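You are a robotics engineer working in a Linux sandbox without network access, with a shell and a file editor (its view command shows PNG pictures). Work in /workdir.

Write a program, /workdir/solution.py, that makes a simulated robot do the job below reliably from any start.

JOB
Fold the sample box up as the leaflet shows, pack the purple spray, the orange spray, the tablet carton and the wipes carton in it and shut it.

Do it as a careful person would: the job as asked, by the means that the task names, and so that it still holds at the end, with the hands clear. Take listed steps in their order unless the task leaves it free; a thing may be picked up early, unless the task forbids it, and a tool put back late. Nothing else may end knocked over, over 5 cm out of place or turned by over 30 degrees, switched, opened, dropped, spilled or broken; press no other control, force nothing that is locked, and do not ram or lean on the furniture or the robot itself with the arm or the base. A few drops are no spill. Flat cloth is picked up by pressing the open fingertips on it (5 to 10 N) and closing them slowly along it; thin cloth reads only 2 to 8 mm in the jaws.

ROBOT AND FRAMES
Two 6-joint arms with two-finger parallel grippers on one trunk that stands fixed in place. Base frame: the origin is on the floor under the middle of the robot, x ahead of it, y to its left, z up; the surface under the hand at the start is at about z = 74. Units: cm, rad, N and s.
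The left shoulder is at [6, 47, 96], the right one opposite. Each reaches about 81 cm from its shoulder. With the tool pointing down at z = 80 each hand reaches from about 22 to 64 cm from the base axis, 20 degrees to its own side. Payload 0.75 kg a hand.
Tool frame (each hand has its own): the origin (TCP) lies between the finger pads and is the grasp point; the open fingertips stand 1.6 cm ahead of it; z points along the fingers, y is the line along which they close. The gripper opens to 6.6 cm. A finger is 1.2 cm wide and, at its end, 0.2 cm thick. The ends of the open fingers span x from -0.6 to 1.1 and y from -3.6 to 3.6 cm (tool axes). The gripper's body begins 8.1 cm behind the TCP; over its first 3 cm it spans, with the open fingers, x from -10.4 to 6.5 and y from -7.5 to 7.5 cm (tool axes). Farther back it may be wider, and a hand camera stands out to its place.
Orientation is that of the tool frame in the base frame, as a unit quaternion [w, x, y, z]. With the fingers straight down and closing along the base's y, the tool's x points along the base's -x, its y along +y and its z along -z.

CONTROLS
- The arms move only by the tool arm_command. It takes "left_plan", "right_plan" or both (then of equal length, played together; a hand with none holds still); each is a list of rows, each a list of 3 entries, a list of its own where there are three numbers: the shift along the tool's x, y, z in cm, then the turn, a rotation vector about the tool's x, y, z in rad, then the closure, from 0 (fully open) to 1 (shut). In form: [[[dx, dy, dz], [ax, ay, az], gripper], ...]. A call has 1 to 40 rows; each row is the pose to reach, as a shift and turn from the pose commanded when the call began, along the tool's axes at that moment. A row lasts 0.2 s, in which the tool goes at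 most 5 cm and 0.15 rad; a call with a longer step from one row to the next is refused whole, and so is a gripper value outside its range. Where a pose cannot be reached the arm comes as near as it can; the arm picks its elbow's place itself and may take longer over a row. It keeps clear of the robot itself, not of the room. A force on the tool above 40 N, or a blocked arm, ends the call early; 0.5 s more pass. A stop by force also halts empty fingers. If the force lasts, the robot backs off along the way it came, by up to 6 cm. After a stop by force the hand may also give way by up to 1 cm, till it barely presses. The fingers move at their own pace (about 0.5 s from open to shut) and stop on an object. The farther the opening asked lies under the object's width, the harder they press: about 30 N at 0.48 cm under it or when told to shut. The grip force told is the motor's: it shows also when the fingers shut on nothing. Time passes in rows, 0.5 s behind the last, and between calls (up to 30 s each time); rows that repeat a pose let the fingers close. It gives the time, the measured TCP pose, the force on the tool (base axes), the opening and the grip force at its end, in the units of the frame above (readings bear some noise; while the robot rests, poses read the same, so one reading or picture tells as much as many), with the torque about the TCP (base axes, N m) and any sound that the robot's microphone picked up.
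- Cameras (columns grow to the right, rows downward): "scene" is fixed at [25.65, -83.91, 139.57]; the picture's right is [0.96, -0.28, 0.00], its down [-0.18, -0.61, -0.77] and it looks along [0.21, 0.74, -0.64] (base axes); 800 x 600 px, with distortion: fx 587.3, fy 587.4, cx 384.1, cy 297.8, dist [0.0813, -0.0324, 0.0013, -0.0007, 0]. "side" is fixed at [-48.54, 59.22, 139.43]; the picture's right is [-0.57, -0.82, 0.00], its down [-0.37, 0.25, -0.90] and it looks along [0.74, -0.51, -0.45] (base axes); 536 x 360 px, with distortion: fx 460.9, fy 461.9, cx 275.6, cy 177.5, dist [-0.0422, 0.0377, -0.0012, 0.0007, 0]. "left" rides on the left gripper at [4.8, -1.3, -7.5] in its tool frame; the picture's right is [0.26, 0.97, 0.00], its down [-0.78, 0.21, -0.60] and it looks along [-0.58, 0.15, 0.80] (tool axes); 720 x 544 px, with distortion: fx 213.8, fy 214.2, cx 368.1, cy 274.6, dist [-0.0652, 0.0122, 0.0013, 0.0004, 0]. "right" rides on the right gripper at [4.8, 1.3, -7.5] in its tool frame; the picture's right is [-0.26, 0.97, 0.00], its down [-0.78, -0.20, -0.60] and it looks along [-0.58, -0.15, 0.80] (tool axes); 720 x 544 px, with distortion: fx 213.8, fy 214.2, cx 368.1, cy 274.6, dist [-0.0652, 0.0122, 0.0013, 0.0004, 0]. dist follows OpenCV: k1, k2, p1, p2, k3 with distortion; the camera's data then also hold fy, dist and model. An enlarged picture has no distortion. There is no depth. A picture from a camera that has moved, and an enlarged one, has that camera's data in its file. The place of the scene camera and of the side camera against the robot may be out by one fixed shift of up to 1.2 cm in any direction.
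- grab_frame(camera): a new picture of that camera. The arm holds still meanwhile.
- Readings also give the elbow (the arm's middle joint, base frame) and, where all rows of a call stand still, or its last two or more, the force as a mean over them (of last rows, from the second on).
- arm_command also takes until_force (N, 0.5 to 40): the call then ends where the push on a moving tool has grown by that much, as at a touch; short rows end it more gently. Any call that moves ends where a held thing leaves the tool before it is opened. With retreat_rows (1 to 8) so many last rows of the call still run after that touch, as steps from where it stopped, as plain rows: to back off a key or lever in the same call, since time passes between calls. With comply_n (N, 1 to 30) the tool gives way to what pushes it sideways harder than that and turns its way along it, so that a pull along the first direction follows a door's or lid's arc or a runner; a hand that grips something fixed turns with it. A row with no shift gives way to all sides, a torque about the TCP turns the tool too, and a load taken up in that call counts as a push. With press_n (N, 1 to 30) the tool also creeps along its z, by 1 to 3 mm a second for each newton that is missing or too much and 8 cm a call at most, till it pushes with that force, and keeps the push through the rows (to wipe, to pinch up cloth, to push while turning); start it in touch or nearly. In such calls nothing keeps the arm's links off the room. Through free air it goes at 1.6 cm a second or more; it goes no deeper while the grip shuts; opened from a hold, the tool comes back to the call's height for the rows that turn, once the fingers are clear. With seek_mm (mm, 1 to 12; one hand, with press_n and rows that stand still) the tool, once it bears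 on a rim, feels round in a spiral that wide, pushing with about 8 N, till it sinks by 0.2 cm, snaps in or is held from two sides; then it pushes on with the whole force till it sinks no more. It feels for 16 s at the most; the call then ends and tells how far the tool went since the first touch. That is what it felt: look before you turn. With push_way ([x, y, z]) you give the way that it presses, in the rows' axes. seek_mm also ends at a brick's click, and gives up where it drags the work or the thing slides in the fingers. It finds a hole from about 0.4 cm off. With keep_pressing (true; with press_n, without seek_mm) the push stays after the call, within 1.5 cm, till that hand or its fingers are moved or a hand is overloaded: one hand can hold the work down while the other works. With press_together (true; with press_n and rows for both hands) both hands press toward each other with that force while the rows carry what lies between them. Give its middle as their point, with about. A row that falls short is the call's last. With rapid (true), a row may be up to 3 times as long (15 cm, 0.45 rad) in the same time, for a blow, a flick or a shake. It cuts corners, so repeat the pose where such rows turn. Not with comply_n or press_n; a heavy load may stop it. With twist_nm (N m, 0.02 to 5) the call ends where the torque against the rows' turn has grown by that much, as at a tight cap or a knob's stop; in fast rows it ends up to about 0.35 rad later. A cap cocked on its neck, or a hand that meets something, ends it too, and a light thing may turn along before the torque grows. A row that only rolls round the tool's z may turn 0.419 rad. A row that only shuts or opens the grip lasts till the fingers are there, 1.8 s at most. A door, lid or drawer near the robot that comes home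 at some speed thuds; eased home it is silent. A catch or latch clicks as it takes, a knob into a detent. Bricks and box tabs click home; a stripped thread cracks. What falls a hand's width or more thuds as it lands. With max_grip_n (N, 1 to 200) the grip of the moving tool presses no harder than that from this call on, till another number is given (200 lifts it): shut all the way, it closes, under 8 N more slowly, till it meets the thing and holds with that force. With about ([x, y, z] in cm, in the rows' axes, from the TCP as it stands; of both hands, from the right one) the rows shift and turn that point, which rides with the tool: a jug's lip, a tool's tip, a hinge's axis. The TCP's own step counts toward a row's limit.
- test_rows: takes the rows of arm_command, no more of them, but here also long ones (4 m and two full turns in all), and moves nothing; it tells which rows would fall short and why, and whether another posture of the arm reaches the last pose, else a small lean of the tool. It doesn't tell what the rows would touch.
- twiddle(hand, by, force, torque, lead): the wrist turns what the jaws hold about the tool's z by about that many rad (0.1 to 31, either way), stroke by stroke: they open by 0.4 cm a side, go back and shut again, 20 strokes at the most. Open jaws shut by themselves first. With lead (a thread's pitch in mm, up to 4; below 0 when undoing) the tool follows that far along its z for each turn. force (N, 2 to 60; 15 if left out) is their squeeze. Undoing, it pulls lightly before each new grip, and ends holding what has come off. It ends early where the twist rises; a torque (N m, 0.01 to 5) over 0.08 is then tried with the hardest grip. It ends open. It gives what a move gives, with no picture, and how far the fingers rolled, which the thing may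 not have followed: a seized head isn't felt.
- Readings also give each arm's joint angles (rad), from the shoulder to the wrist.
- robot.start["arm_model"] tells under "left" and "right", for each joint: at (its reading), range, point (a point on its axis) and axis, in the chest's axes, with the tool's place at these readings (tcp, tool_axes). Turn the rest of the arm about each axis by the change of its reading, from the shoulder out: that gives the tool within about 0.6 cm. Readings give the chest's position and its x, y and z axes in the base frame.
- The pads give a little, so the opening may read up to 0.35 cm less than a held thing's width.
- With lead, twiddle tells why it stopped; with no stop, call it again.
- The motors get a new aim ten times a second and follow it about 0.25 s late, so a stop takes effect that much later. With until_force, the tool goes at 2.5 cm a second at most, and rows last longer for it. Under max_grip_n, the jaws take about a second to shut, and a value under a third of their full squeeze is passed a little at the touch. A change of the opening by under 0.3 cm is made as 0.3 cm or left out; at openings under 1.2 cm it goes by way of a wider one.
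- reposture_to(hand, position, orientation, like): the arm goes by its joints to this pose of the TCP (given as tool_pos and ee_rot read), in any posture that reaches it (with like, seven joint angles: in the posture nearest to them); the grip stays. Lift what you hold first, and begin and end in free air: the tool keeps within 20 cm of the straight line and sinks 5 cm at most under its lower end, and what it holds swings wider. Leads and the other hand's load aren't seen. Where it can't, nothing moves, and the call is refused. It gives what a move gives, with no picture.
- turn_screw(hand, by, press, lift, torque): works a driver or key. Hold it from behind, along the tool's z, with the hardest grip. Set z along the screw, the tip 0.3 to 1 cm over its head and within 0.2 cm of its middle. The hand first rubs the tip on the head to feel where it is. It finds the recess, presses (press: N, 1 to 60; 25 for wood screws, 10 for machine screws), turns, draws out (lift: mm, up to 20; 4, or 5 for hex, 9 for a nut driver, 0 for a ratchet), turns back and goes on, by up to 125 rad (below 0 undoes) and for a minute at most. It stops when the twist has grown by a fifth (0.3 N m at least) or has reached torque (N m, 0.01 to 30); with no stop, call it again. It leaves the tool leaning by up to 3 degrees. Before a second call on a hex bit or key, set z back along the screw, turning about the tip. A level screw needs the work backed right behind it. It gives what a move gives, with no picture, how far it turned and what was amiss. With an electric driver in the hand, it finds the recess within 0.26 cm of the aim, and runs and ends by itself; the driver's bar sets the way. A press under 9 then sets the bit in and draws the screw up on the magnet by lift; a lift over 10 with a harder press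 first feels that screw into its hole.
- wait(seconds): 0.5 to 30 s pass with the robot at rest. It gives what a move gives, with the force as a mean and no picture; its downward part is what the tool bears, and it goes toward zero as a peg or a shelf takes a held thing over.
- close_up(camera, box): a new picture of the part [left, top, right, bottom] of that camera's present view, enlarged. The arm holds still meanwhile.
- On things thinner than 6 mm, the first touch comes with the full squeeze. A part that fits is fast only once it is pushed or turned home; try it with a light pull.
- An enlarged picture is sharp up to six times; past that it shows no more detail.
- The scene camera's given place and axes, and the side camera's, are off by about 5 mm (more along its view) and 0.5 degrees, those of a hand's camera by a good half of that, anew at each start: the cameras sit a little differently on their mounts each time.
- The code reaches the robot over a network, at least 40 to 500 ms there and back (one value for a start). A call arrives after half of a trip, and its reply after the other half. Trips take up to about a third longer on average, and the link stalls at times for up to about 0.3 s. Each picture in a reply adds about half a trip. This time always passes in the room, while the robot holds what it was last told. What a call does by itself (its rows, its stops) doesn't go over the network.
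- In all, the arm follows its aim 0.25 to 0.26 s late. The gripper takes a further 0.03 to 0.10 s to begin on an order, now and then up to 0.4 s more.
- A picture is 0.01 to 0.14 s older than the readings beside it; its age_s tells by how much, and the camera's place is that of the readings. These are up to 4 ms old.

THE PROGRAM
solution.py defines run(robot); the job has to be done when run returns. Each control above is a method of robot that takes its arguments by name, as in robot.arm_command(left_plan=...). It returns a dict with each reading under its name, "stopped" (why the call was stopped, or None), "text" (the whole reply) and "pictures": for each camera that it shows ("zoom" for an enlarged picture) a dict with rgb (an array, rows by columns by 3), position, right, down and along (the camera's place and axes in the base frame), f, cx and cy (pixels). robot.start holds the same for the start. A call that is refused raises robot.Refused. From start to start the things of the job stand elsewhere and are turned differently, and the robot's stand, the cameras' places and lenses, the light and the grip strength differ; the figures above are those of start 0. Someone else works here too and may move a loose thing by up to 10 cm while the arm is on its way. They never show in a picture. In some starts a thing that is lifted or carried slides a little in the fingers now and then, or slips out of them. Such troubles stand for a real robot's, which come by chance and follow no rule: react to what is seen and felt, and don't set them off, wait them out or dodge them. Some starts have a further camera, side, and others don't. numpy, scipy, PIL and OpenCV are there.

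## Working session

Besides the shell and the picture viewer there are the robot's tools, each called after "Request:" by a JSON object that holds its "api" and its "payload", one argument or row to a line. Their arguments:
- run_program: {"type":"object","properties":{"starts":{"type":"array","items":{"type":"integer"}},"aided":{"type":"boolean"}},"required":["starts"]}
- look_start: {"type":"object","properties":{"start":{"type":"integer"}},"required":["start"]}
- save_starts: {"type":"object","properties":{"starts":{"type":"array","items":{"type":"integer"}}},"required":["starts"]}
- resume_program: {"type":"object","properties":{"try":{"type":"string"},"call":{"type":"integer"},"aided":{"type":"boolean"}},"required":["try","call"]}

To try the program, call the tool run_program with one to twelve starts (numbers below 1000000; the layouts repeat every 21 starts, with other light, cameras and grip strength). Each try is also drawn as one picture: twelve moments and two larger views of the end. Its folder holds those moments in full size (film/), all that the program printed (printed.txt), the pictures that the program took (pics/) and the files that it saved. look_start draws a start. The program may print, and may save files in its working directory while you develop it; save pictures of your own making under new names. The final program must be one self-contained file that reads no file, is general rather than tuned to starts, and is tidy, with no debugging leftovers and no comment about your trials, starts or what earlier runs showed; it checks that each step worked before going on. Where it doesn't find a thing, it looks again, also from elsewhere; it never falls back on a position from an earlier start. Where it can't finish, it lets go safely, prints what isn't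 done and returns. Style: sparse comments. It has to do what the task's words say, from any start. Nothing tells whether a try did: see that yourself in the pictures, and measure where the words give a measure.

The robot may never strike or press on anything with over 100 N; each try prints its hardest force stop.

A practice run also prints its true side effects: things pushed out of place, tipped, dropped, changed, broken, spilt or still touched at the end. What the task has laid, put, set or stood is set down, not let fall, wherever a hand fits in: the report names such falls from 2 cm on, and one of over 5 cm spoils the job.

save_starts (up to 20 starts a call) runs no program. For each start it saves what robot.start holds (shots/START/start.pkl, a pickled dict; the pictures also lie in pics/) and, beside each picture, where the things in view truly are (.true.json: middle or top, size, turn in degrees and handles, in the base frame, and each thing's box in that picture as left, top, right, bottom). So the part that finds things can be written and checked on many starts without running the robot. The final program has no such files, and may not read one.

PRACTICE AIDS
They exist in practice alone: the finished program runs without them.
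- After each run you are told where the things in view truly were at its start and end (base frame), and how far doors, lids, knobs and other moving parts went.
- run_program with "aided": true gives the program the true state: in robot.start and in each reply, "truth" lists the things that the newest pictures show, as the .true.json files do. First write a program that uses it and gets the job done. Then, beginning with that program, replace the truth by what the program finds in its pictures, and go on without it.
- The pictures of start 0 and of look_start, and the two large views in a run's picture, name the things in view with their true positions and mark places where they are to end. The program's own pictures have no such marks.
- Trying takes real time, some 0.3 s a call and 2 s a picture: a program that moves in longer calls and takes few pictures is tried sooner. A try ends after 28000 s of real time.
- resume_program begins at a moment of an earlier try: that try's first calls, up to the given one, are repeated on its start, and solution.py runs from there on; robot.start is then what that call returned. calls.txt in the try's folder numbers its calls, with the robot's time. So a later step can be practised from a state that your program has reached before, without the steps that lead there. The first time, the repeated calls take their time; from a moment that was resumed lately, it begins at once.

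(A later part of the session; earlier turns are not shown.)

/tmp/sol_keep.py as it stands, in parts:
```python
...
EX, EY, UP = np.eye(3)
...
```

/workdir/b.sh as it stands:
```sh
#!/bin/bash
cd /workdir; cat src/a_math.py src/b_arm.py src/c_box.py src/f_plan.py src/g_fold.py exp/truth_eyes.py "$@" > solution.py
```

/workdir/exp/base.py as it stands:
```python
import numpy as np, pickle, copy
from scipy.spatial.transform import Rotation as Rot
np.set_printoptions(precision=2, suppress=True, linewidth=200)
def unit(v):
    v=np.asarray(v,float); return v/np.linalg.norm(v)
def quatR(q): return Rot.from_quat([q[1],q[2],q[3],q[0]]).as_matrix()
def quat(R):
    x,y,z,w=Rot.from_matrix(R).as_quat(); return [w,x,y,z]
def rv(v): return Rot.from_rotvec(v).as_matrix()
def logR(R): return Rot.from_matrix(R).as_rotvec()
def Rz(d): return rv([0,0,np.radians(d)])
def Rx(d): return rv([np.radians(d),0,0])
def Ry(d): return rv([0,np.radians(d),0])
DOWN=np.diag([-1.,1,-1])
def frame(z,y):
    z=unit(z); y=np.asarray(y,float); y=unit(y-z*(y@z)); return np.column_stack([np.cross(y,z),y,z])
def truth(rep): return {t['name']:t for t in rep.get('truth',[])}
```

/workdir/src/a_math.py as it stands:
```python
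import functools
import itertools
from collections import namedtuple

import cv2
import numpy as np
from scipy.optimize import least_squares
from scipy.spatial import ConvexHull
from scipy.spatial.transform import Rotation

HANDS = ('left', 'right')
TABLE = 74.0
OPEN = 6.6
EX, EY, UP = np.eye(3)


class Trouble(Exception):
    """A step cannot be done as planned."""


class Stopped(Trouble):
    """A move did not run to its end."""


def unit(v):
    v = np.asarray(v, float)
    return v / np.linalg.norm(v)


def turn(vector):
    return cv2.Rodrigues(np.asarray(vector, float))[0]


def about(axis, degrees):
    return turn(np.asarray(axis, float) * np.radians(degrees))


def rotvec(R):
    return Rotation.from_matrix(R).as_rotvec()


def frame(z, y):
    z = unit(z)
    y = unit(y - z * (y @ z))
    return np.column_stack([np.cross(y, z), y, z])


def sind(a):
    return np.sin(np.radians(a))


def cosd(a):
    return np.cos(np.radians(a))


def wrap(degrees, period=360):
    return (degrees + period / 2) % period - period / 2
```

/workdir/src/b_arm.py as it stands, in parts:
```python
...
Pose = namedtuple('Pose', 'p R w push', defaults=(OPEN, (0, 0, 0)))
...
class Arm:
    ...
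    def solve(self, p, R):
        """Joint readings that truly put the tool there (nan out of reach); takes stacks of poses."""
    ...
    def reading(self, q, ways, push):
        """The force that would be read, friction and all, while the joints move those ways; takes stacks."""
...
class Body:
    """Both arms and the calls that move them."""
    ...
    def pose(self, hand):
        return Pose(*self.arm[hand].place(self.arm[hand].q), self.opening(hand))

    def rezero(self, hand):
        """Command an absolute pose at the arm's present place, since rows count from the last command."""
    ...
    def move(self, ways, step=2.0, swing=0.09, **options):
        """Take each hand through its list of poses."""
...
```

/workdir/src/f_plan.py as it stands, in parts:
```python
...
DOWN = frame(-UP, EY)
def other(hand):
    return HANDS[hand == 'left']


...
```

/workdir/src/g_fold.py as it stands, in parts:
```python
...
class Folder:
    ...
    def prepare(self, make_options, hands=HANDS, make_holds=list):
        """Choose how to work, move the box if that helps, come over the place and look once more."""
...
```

Request:
{"api": "run_program", "payload": {
  "starts": [9],
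  "aided": true
}}

```text
start 9: the program crashed; ended at 1269 s after 1118 calls; force stops 5, the hardest at 46 N; side effects: none; picture: runs/063_start9/film.png
truly, at the start (base frame, cm): sample box middle [38.3, -8.9, 74.1], turned 176.0 degrees; purple spray middle [27.6, 26.2, 76.1], turned -92.0 degrees; sample box inside top [38.3, -9.1, 74.3], turned 176.0 degrees; orange spray middle [27.4, 19.8, 76.1], turned -92.0 degrees; tablet carton middle [50.3, 14.1, 75.1], turned 4.0 degrees; wipes carton middle [51.7, 25.2, 75.0], turned 37.0 degrees; bottle rest middle [27.4, 23.0, 74.6], turned -92.0 degrees; sample box right side middle [26.3, -8.1, 74.1], turned to 0.0 degrees (shut 90.0, open 0.0); sample box right front ear middle [27.0, 2.6, 74.1], turned to -0.0 degrees (shut 90.0, open 0.0); sample box inner wall middle [39.4, 7.0, 74.1], turned to 0.0 degrees (shut 90.0, open 0.0); sample box right back ear middle [25.6, -18.6, 74.1], turned to 0.0 degrees (shut 90.0, open 0.0); sample box front wall middle [39.0, 1.6, 74.1], turned to -0.0 degrees (shut 90.0, open 0.0); sample box wall top middle [39.2, 4.4, 74.1], turned to -0.0 degrees (shut 90.0, open 0.0); sample box back wall middle [37.6, -19.5, 74.1], turned to -0.0 degrees (shut 90.0, open 0.0); sample box left side middle [50.3, -9.7, 74.1], turned to 0.0 degrees (shut 90.0, open 0.0); sample box right lid wing middle [25.9, -29.1, 74.1], turned to 0.0 degrees (shut 90.0, open 0.0)
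truly, at the end (base frame, cm): sample box middle [36.4, -11.0, 74.1], turned -171.0 degrees; purple spray middle [27.6, 26.2, 76.1], turned -92.0 degrees; sample box inside top [36.4, -11.2, 74.3], turned -171.0 degrees; orange spray middle [27.4, 19.8, 76.1], turned -92.0 degrees; tablet carton middle [50.3, 14.1, 75.1], turned 4.0 degrees; wipes carton middle [51.7, 25.2, 75.0], turned 37.0 degrees; sample box wall top middle [35.2, -3.2, 79.0], turned to 79.3 degrees (shut 90.0, open 0.0); sample box inner wall middle [35.3, -3.6, 76.7], turned to 99.7 degrees (shut 90.0, open 0.0); sample box right side middle [26.9, -12.5, 76.6], turned to 89.8 degrees (shut 90.0, open 0.0); sample box front wall middle [35.1, -2.9, 76.6], turned to 89.5 degrees (shut 90.0, open 0.0); sample box right front ear middle [28.5, -4.3, 76.6], turned to 89.6 degrees (shut 90.0, open 0.0); sample box right back ear middle [30.8, -20.0, 76.6], turned to 86.5 degrees (shut 90.0, open 0.0); sample box left side middle [45.9, -9.5, 76.6], turned to 91.2 degrees (shut 90.0, open 0.0); sample box left back ear middle [44.4, -17.5, 76.5], turned to 92.7 degrees (shut 90.0, open 0.0); sample box left front ear middle [41.8, -2.2, 76.5], turned to 89.6 degrees (shut 90.0, open 0.0); sample box back wall middle [38.1, -21.4, 74.1], turned to -0.0 degrees (shut 90.0, open 0.0)
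truly, parts that move: sample box right side turns from 90 (shut) to 0 (open) degrees: 0 at the start, 0 to 160.7 on the way, 89.8 at the end; sample box right front ear turns from 90 (shut) to 0 (open) degrees: -0 at the start, -76.5 to 172 on the way, 89.6 at the end; sample box inner wall turns from 90 (shut) to 0 (open) degrees: 0 at the start, 0 to 110.6 on the way, 99.7 at the end; sample box right back ear turns from 90 (shut) to 0 (open) degrees: 0 at the start, -76.5 to 165.2 on the way, 86.5 at the end; sample box front wall turns from 90 (shut) to 0 (open) degrees: -0 at the start, -0 to 90.6 on the way, 89.5 at the end; sample box wall top turns from 90 (shut) to 0 (open) degrees: -0 at the start, -0 to 97.2 on the way, 79.3 at the end; sample box back wall turns from 90 (shut) to 0 (open) degrees: -0 at the start, -0.3 to 0.2 on the way, -0 at the end; sample box left side turns from 90 (shut) to 0 (open) degrees: 0 at the start, 0 to 162.1 on the way, 91.2 at the end
5N 1/4.03/0N 1/3.85/0N 1/3.77/0N | (37.9,-10.3,-3) wing-=1
right lean 20-16 plan 130 nudge 0.11 7/6.03/8N 27/5.62/10N 43/5.11/6N 17/0.74/0N | (39.0,-10.3,-4) wing-=17
a move was stopped: stopped in row 24 (right hand): the force on the tool passed its limit at 40 N (the readings are from after the stop); the commanded pose is now the measured one
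a move was stopped: stopped in row 6 (right hand): the force on the tool passed its limit at 46 N (the readings are from after the stop); the commanded pose is now the measured one
right lean 20-16 plan 137 nudge 0.02 135/1.48(1.87)/0N | (36.9,-10.3,4) wing-=68
a move was stopped: stopped in row 2 (right hand): the force on the tool passed its limit at 46 N (the readings are from after the stop); the commanded pose is now the measured one
right lean 20-16 plan 152 nudge 0.03 152/1.74(2.06)/0N | (34.8,-10.0,6) wing-=80
right lean -34+30 plan 74 nudge -0.06 6/6.1/8N 26/5.44/7N 8/4.03/0N 8/3.96/0N | (34.4,-9.4,7) flap=8
a move was stopped: stopped in row 25 (right hand): the force on the tool passed its limit at 40 N (the readings are from after the stop); the commanded pose is now the measured one
Traceback (most recent call last):
  File "solution.py", line 1237, in run
    f.raise_flap(['flap'], (0, 3, -3), 60, 78, 166)
    ~~~~~~~~~~~~^^^^^^^^^^^^^^^^^^^^^^^^^^^^^^^^^^^
  File "solution.py", line 1002, in raise_flap
    self.crease(chain, low, high, lambda goal: self.stroke(chain, spots, goal), most)
    ~~~~~~~~~~~^^^^^^^^^^^^^^^^^^^^^^^^^^^^^^^^^^^^^^^^^^^^^^^^^^^^^^^^^^^^^^^^^^^^^^
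  File "solution.py", line 996, in crease
    if (self.attempt(bend, min(goal, most)) or 0) > min(goal, most) - 3:
        ~~~~~~~~~~~~^^^^^^^^^^^^^^^^^^^^^^^
  File "solution.py", line 882, in attempt
    return action(*args)
  File "solution.py", line 1002, in <lambda>
    self.crease(chain, low, high, lambda goal: self.stroke(chain, spots, goal), most)
                                               ~~~~~~~~~~~^^^^^^^^^^^^^^^^^^^^
  File "solution.py", line 964, in stroke
    hand, option, *_ = self.prepare(options)
                       ~~~~~~~~~~~~^^^^^^^^^
  File "solution.py", line 877, in prepare
    raise Trouble('the box does not stay where it is put')
<run_path>.Trouble: the box does not stay where it is put
```

```bash
cd /workdir; cut -c1-170 runs/063_start9/printed.txt | sed 's/a move was stopped: //; s/(the readings.*//' | head -48
```

```text
right lean 4+0 plan 62 nudge 0.05 4/6.03/9N 24/5.88/11N 38/5.74/9N 58/5.29/5N | (30.7,-10.3,0) side+=26
right lean 4+0 plan 130 nudge 0.05 79/3.22(1.61)/20N | (28.8,-10.2,0) side+=40
right lean 4+0 plan 138 nudge 0.08 136/1.7(1.91)/2N | (28.5,-10.1,0) side+=70
right lean 4+0 plan 165 nudge 0.03 162/1.37(1.19)/18N | (28.2,-10.1,0) side+=86
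right lean 4+0 plan 167 nudge 0.07 162/1.33(1.05)/33N | (28.0,-10.1,0) side+=91
right lean -4-32 plan 62 nudge 0.14 4/5.85/6N 20/5.37/11N 33/5.14/8N 48/4.66/6N | (39.2,-7.2,-5) side-=20
stopped in row 40 (right hand): the force on the tool passed its limit at 40 N 
right lean -4-16 plan 128 nudge 0.09 117/1.37(1.75)/0N | (40.7,-10.2,-5) side-=60
right lean -34+16 plan 165 nudge 0.17 143/1.22(1.12)/9N | (38.2,-10.4,-4) side-=80
right lean -14+0 plan 167 nudge 0.11 160/1.41(1.05)/18N | (36.0,-10.1,-1) side-=87
left ear plan 171 bent (156, 82) | (30.0,-8.0,2) side+=82 fore ear+=81
left ear plan 182 bent (172, 82) | (29.6,-7.9,1) side+=82 fore ear+=91
left ear plan 171 bent (151, 79) | (39.9,-7.0,-3) side-=79 fore ear-=78
left ear plan 182 bent (172, 79) | (39.9,-7.0,-3) side-=79 fore ear-=91
right ear plan 171 bent (163, 77) | (39.8,-6.9,-3) side+=77 rear ear+=84
right ear plan 182 bent (172, 66) | (39.8,-6.8,-3) side+=73 rear ear+=93
right ear plan 171 bent (165, 77) | (39.7,-6.7,-3) side-=76 rear ear-=87
right straighten | (39.8,-6.7,-3) side+=92 side-=76
right straighten | (39.9,-6.6,-3) side+=91 side-=88
  lifted right - op 0.18 N 32.4 | (39.6,-6.8,-3) side+=91 side-=84
  down | (39.6,-7.0,-3) front=4 rim=2 inner=1 side+=91 side-=90
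  up | (39.5,-7.0,-3) front=58 rim=8 inner=7 side+=91 side-=90
left prise | (39.6,-7.0,-3) front=26 rim=1 inner=1 side+=91 side-=88
  55,19 op 0.18 N 0.0 F [-3. 15. 11.]  | (37.2,-7.2,-2) front=54 rim=18 inner=14 side+=91 side-=88 fore ear+=90 fore ear-=91
  86,26 op 0.18 N 0.1 F [-6. 16.  6.]  | (37.2,-7.2,-2) front=91 rim=13 inner=8 side+=91 side-=88 fore ear+=90 fore ear-=91
  85,48 op 0.55 N 0.1 F [-4. 16.  7.]  | (37.3,-7.2,-2) front=91 rim=44 inner=13 side+=91 side-=88 fore ear+=90 fore ear-=91
  84,71 op 4.51 N 0.4 F [-6. 13. 10.]  | (37.3,-7.2,-2) front=81 rim=94 inner=11 side+=91 side-=90 fore ear+=91 fore ear-=89
  86,90 op 4.11 N 1.8 F [-4. 12.  7.]  | (37.3,-7.2,-2) front=87 rim=83 inner=56 side+=91 side-=90 fore ear+=90 fore ear-=89
  89,90 op 2.7 N 1.5 F [-6. 13.  7.]  | (37.3,-7.2,-2) front=89 rim=97 inner=61 side+=91 side-=90 fore ear+=90 fore ear-=90
  91,90 op 1.59 N 21.6 F [  6. -17.  -1.]  | (37.3,-7.1,-2) front=90 rim=75 inner=92 side+=91 side-=90 fore ear+=90 fore ear-=90
  seat op 0.96 N 9.4 clicks 2 | (37.3,-7.2,-2) front=90 rim=80 inner=101
left front lean -42 | (37.3,-7.2,-2) front=90 rim=79 inner=100
right lean -4+0 plan 75 nudge 0.01 6/6.03/6N 28/5.81/12N 45/5.51/8N 68/4.77/6N | (36.9,-7.1,-1) wing+=32
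right lean -14+0 plan 152 nudge 0.02 155/1.11(1.40)/0N | (36.5,-7.1,-2) wing+=83
right lean 34-30 plan 75 nudge 0.09 5/5.96/5N 1/4.03/0N 1/3.85/0N 1/3.77/0N | (37.9,-10.3,-3) wing-=1
right lean 20-16 plan 130 nudge 0.11 7/6.03/8N 27/5.62/10N 43/5.11/6N 17/0.74/0N | (39.0,-10.3,-4) wing-=17
stopped in row 24 (right hand): the force on the tool passed its limit at 40 N 
stopped in row 6 (right hand): the force on the tool passed its limit at 46 N 
right lean 20-16 plan 137 nudge 0.02 135/1.48(1.87)/0N | (36.9,-10.3,4) wing-=68
stopped in row 2 (right hand): the force on the tool passed its limit at 46 N 
right lean 20-16 plan 152 nudge 0.03 152/1.74(2.06)/0N | (34.8,-10.0,6) wing-=80
right lean -34+30 plan 74 nudge -0.06 6/6.1/8N 26/5.44/7N 8/4.03/0N 8/3.96/0N | (34.4,-9.4,7) flap=8
stopped in row 25 (right hand): the force on the tool passed its limit at 40 N 
Traceback (most recent call last):
```

```bash
cd /workdir
cat > exp/m15.py <<'E'
def run(robot):
    body=Body(robot)
    for h in ('right','left'):
        arm=body.arm[h]; d=np.array([.62,-.785*arm.side,0])
        at=lambda r: Pose(arm.base*[1,1,0]+d*r+UP*92,DOWN)
        o=other(h); body.move({o:[Pose(np.array([27.,36*body.arm[o].side,100]),DOWN)]},step=4)
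        for step in ((.25,1,3) if h=='right' else (1,)):
            body.rezero(h); body.move({h:[at(40),at(44)]},step=3)
            F=np.linalg.norm(body.reply[h+'_force']); lag=(arm.q-arm.goal)[:3]*1000
            try: body.move({h:[at(55.5)]},step=step); t='ok'
            except Stopped as e: t=str(e)[20:110].replace('the force on the tool passed its limit','')
            p=body.pose(h).p; span=np.linalg.norm(p+UP*20-arm.base)
            print(h,step,f'F44 {F:.0f} exp {arm.reading(arm.solve(at(44).p,DOWN),np.array([0,1,-1,0,1,0]),0):.0f} miss',lag.round(0),f'span {span:.1f} F {np.linalg.norm(body.reply[h+"_force"]):.0f} model {arm.reading(arm.q,np.array([0,1,-1,0,1,0]),0):.0f}',t[:50])
E
./b.sh exp/m15.py; python3 mock.py 9 2>&1 | tail -3 | cut -c1-200
```

```text
right 3 F44 0 exp 30 miss [ -2.  13. -13.] span 58.0 F 0 model 63 ok
left 1 F44 0 exp 30 miss [  2.  13. -13.] span 58.0 F 0 model 63 ok
mock ok 45.599999999999994 16
```

Request:
{"api": "run_program", "payload": {
  "starts": [9,1,2],
  "aided": true
}}

```text
start 9: the program ran to its end; ended at 37 s after 27 calls; force stops 0; side effects: none; picture: runs/064_start9/film.png
truly, at the start (base frame, cm): sample box middle [38.3, -8.9, 74.1], turned 176.0 degrees; purple spray middle [27.6, 26.2, 76.1], turned -92.0 degrees; sample box inside top [38.3, -9.1, 74.3], turned 176.0 degrees; orange spray middle [27.4, 19.8, 76.1], turned -92.0 degrees; tablet carton middle [50.3, 14.1, 75.1], turned 4.0 degrees; wipes carton middle [51.7, 25.2, 75.0], turned 37.0 degrees; bottle rest middle [27.4, 23.0, 74.6], turned -92.0 degrees; sample box right side middle [26.3, -8.1, 74.1], turned to 0.0 degrees (shut 90.0, open 0.0); sample box right front ear middle [27.0, 2.6, 74.1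], turned to -0.0 degrees (shut 90.0, open 0.0); sample box inner wall middle [39.4, 7.0, 74.1], turned to 0.0 degrees (shut 90.0, open 0.0); sample box right back ear middle [25.6, -18.6, 74.1], turned to 0.0 degrees (shut 90.0, open 0.0); sample box front wall middle [39.0, 1.6, 74.1], turned to -0.0 degrees (shut 90.0, open 0.0); sample box wall top middle [39.2, 4.4, 74.1], turned to -0.0 degrees (shut 90.0, open 0.0); sample box back wall middle [37.6, -19.5, 74.1], turned to -0.0 degrees (shut 90.0, open 0.0); sample box left side middle [50.3, -9.7, 74.1], turned to 0.0 degrees (shut 90.0, open 0.0); sample box right lid wing middle [25.9, -29.1, 74.1], turned to 0.0 degrees (shut 90.0, open 0.0)
truly, at the end (base frame, cm): sample box middle [38.3, -8.9, 74.1], turned 176.0 degrees; purple spray middle [27.6, 26.2, 76.1], turned -92.0 degrees; sample box inside top [38.3, -9.1, 74.3], turned 176.0 degrees; orange spray middle [27.4, 19.8, 76.1], turned -92.0 degrees; tablet carton middle [50.3, 14.1, 75.1], turned 4.0 degrees; wipes carton middle [51.7, 25.2, 75.0], turned 37.0 degrees; sample box wall top middle [39.2, 4.4, 74.1], turned to -0.0 degrees (shut 90.0, open 0.0); sample box front wall middle [39.0, 1.6, 74.1], turned to -0.0 degrees (shut 90.0, open 0.0); sample box inner wall middle [39.4, 7.0, 74.1], turned to 0.0 degrees (shut 90.0, open 0.0); sample box left front ear middle [51.0, 1.0, 74.1], turned to -0.0 degrees (shut 90.0, open 0.0); sample box right front ear middle [27.0, 2.6, 74.1], turned to -0.0 degrees (shut 90.0, open 0.0); sample box left side middle [50.3, -9.7, 74.1], turned to 0.0 degrees (shut 90.0, open 0.0); sample box right side middle [26.3, -8.1, 74.1], turned to 0.0 degrees (shut 90.0, open 0.0); sample box right lid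 wing middle [25.9, -29.1, 74.1], turned to 0.0 degrees (shut 90.0, open 0.0); sample box lid flap middle [36.3, -39.1, 74.1], turned to 0.0 degrees (shut 90.0, open 0.0); sample box lid middle [36.9, -29.5, 74.1], turned to 0.0 degrees (shut 90.0, open 0.0)
truly, parts that move: sample box right side turns from 90 (shut) to 0 (open) degrees: 0 at the start, 0 to 0 on the way, 0 at the end; sample box right front ear turns from 90 (shut) to 0 (open) degrees: -0 at the start, -0 to -0 on the way, -0 at the end; sample box inner wall turns from 90 (shut) to 0 (open) degrees: 0 at the start, 0 to 0 on the way, 0 at the end; sample box right back ear turns from 90 (shut) to 0 (open) degrees: 0 at the start, 0 to 0 on the way, 0 at the end; sample box front wall turns from 90 (shut) to 0 (open) degrees: -0 at the start, -0 to -0 on the way, -0 at the end; sample box wall top turns from 90 (shut) to 0 (open) degrees: -0 at the start, -0 to -0 on the way, -0 at the end; sample box back wall turns from 90 (shut) to 0 (open) degrees: -0 at the start, -0 to -0 on the way, -0 at the end; sample box left side turns from 90 (shut) to 0 (open) degrees: 0 at the start, 0 to 0 on the way, 0 at the end
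right 0.25 F44 18 exp 30 miss [-1. -1.  4.] span 57.9 F 32 model 62 ok
right 1 F44 18 exp 30 miss [ 2. -3.  6.] span 57.8 F 32 model 61 ok
right 3 F44 18 exp 30 miss [-1. -3.  2.] span 57.9 F 32 model 62 ok
left 1 F44 16 exp 30 miss [ 2. -3.  4.] span 57.8 F 28 model 61 ok

start 1: the program ran to its end; ended at 44 s after 27 calls; force stops 0; side effects: none; picture: runs/064_start1/film.png
truly, at the start (base frame, cm): sample box middle [42.3, -7.9, 74.1], turned 175.0 degrees; purple spray middle [39.8, 23.9, 76.1], turned -171.0 degrees; sample box inside top [42.2, -8.1, 74.3], turned 175.0 degrees; orange spray middle [33.5, 22.9, 76.1], turned -171.0 degrees; tablet carton middle [49.4, 17.5, 75.1], turned -111.0 degrees; wipes carton middle [59.1, 27.5, 75.0], turned -99.0 degrees; sample box right side middle [30.2, -6.8, 74.1], turned to 0.0 degrees (shut 90.0, open 0.0); sample box right front ear middle [31.2, 3.9, 74.1], turned to -0.0 degrees (shut 90.0, open 0.0); sample box right back ear middle [29.3, -17.3, 74.1], turned to 0.0 degrees (shut 90.0, open 0.0); sample box front wall middle [43.2, 2.6, 74.1], turned to -0.0 degrees (shut 90.0, open 0.0); sample box wall top middle [43.5, 5.3, 74.1], turned to -0.0 degrees (shut 90.0, open 0.0); sample box inner wall middle [43.7, 8.0, 74.1], turned to 0.0 degrees (shut 90.0, open 0.0); sample box back wall middle [41.3, -18.5, 74.1], turned to -0.0 degrees (shut 90.0, open 0.0); bottle rest middle [36.7, 23.4, 74.6], turned -171.0 degrees; sample box right lid wing middle [29.4, -27.8, 74.1], turned to 0.0 degrees (shut 90.0, open 0.0); sample box left side middle [54.3, -9.0, 74.1], turned to 0.0 degrees (shut 90.0, open 0.0)
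truly, at the end (base frame, cm): sample box middle [42.3, -7.9, 74.1], turned 175.0 degrees; purple spray middle [39.8, 23.9, 76.1], turned -171.0 degrees; sample box inside top [42.2, -8.1, 74.3], turned 175.0 degrees; orange spray middle [33.5, 22.9, 76.1], turned -171.0 degrees; tablet carton middle [49.4, 17.5, 75.1], turned -111.0 degrees; wipes carton middle [59.1, 27.5, 75.0], turned -99.0 degrees; sample box front wall middle [43.2, 2.6, 74.1], turned to -0.0 degrees (shut 90.0, open 0.0); sample box wall top middle [43.5, 5.3, 74.1], turned to -0.0 degrees (shut 90.0, open 0.0); sample box inner wall middle [43.7, 8.0, 74.1], turned to 0.0 degrees (shut 90.0, open 0.0); sample box right front ear middle [31.2, 3.9, 74.1], turned to -0.0 degrees (shut 90.0, open 0.0); sample box right side middle [30.2, -6.8, 74.1], turned to 0.0 degrees (shut 90.0, open 0.0); sample box left front ear middle [55.2, 1.7, 74.1], turned to -0.0 degrees (shut 90.0, open 0.0); sample box left side middle [54.3, -9.0, 74.1], turned to 0.0 degrees (shut 90.0, open 0.0); sample box right lid wing middle [29.4, -27.8, 74.1], turned to 0.0 degrees (shut 90.0, open 0.0); bottle rest middle [36.7, 23.4, 74.6], turned -171.0 degrees; sample box back wall middle [41.3, -18.5, 74.1], turned to -0.0 degrees (shut 90.0, open 0.0)
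truly, parts that move: sample box right side turns from 90 (shut) to 0 (open) degrees: 0 at the start, 0 to 0 on the way, 0 at the end; sample box right front ear turns from 90 (shut) to 0 (open) degrees: -0 at the start, -0 to -0 on the way, -0 at the end; sample box right back ear turns from 90 (shut) to 0 (open) degrees: 0 at the start, 0 to 0 on the way, 0 at the end; sample box front wall turns from 90 (shut) to 0 (open) degrees: -0 at the start, -0 to -0 on the way, -0 at the end; sample box wall top turns from 90 (shut) to 0 (open) degrees: -0 at the start, -0 to -0 on the way, -0 at the end; sample box inner wall turns from 90 (shut) to 0 (open) degrees: 0 at the start, 0 to 0 on the way, 0 at the end; sample box back wall turns from 90 (shut) to 0 (open) degrees: -0 at the start, -0 to -0 on the way, -0 at the end; sample box right lid wing turns from 90 (shut) to 0 (open) degrees: 0 at the start, 0 to 0 on the way, 0 at the end
right 0.25 F44 17 exp 30 miss [-3. -3.  9.] span 57.9 F 32 model 63 ok
right 1 F44 17 exp 30 miss [ 0. -3. -1.] span 57.8 F 31 model 61 ok
right 3 F44 17 exp 30 miss [-1. -1. 11.] span 57.8 F 29 model 62 ok
left 1 F44 16 exp 30 miss [ 2.  1. -1.] span 57.8 F 30 model 62 ok

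start 2: the program ran to its end; ended at 36 s after 27 calls; force stops 0; side effects: none; picture: runs/064_start2/film.png
truly, at the start (base frame, cm): sample box middle [44.7, -5.1, 74.1], turned -178.0 degrees; purple spray middle [37.3, 22.3, 76.1], turned -3.0 degrees; sample box inside top [44.7, -5.3, 74.3], turned -178.0 degrees; orange spray middle [43.7, 21.9, 76.1], turned -3.0 degrees; tablet carton middle [63.2, 12.3, 75.1], turned 94.0 degrees; wipes carton middle [63.1, 21.2, 75.0], turned 13.0 degrees; sample box right side middle [32.7, -5.5, 74.1], turned to 0.0 degrees (shut 90.0, open 0.0); sample box right back ear middle [33.0, -16.0, 74.1], turned to 0.0 degrees (shut 90.0, open 0.0); sample box back wall middle [45.0, -15.7, 74.1], turned to -0.0 degrees (shut 90.0, open 0.0); sample box right front ear middle [32.4, 5.3, 74.1], turned to -0.0 degrees (shut 90.0, open 0.0); sample box front wall middle [44.5, 5.4, 74.1], turned to -0.0 degrees (shut 90.0, open 0.0); sample box right lid wing middle [34.3, -26.4, 74.1], turned to 0.0 degrees (shut 90.0, open 0.0); sample box wall top middle [44.4, 8.2, 74.1], turned to -0.0 degrees (shut 90.0, open 0.0); sample box lid middle [45.3, -25.8, 74.1], turned to 0.0 degrees (shut 90.0, open 0.0); sample box inner wall middle [44.3, 10.9, 74.1], turned to 0.0 degrees (shut 90.0, open 0.0); sample box left side middle [56.8, -4.8, 74.1], turned to 0.0 degrees (shut 90.0, open 0.0)
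truly, at the end (base frame, cm): sample box middle [44.7, -5.1, 74.1], turned -178.0 degrees; purple spray middle [37.3, 22.3, 76.1], turned -3.0 degrees; sample box inside top [44.7, -5.3, 74.3], turned -178.0 degrees; orange spray middle [43.7, 21.9, 76.1], turned -3.0 degrees; tablet carton middle [63.2, 12.3, 75.1], turned 94.0 degrees; wipes carton middle [63.1, 21.2, 75.0], turned 13.0 degrees; sample box front wall middle [44.5, 5.4, 74.1], turned to -0.0 degrees (shut 90.0, open 0.0); sample box wall top middle [44.4, 8.2, 74.1], turned to -0.0 degrees (shut 90.0, open 0.0); sample box inner wall middle [44.3, 10.9, 74.1], turned to 0.0 degrees (shut 90.0, open 0.0); sample box right front ear middle [32.4, 5.3, 74.1], turned to -0.0 degrees (shut 90.0, open 0.0); sample box right side middle [32.7, -5.5, 74.1], turned to 0.0 degrees (shut 90.0, open 0.0); sample box left front ear middle [56.5, 5.9, 74.1], turned to -0.0 degrees (shut 90.0, open 0.0); bottle rest middle [40.5, 22.0, 74.6], turned -3.0 degrees; sample box left side middle [56.8, -4.8, 74.1], turned to 0.0 degrees (shut 90.0, open 0.0); sample box back wall middle [45.0, -15.7, 74.1], turned to -0.0 degrees (shut 90.0, open 0.0); sample box right back ear middle [33.0, -16.0, 74.1], turned to 0.0 degrees (shut 90.0, open 0.0)
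truly, parts that move: sample box right side turns from 90 (shut) to 0 (open) degrees: 0 at the start, 0 to 0 on the way, 0 at the end; sample box right back ear turns from 90 (shut) to 0 (open) degrees: 0 at the start, 0 to 0 on the way, 0 at the end; sample box back wall turns from 90 (shut) to 0 (open) degrees: -0 at the start, -0 to -0 on the way, -0 at the end; sample box right front ear turns from 90 (shut) to 0 (open) degrees: -0 at the start, -0 to -0 on the way, -0 at the end; sample box front wall turns from 90 (shut) to 0 (open) degrees: -0 at the start, -0 to -0 on the way, -0 at the end; sample box right lid wing turns from 90 (shut) to 0 (open) degrees: 0 at the start, 0 to 0 on the way, 0 at the end; sample box wall top turns from 90 (shut) to 0 (open) degrees: -0 at the start, -0 to -0 on the way, -0 at the end; sample box lid turns from 90 (shut) to 0 (open) degrees: 0 at the start, 0 to 0 on the way, 0 at the end
right 0.25 F44 17 exp 30 miss [-0. -8. 16.] span 57.8 F 32 model 62 ok
right 1 F44 17 exp 30 miss [ 2. -1.  9.] span 57.7 F 31 model 61 ok
right 3 F44 19 exp 30 miss [-3. -3.  6.] span 57.8 F 29 model 62 ok
left 1 F44 18 exp 30 miss [ 6. -3.  6.] span 57.8 F 30 model 62 ok
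```

```bash
cd /workdir && ls && cat b.sh && wc -l src/* exp/*
```

```text
b.sh
build.sh
exp
lib.sh
mock.py
peak.sh
pics
runs
shots
solution.py
src
start0
tmp
tools_montage.py
#!/bin/bash
cd /workdir; cat src/a_math.py src/b_arm.py src/c_box.py src/f_plan.py src/g_fold.py exp/truth_eyes.py "$@" > solution.py
   59 src/a_math.py
  216 src/b_arm.py
  157 src/c_box.py
  193 src/f_plan.py
  561 src/g_fold.py
   17 exp/base.py
   81 exp/bot.py
   11 exp/d1.py
   18 exp/e1.py
   25 exp/e10.py
    8 exp/e11.py
   27 exp/e12.py
   10 exp/e13.py
   23 exp/e2.py
   22 exp/e3.py
   26 exp/e4.py
   23 exp/e5.py
   14 exp/e6.py
   20 exp/e7.py
   18 exp/e8.py
   27 exp/e9.py
   31 exp/kin.py
   17 exp/m1.py
    7 exp/m10.py
    6 exp/m11.py
   14 exp/m12.py
   11 exp/m13.py
    6 exp/m14.py
   13 exp/m15.py
   24 exp/m2.py
   22 exp/m3.py
   34 exp/m4.py
   20 exp/m5.py
   22 exp/m6.py
    8 exp/m7.py
   19 exp/m8.py
   16 exp/m9.py
   10 exp/raw.py
   36 exp/truth_eyes.py
 1872 total
```

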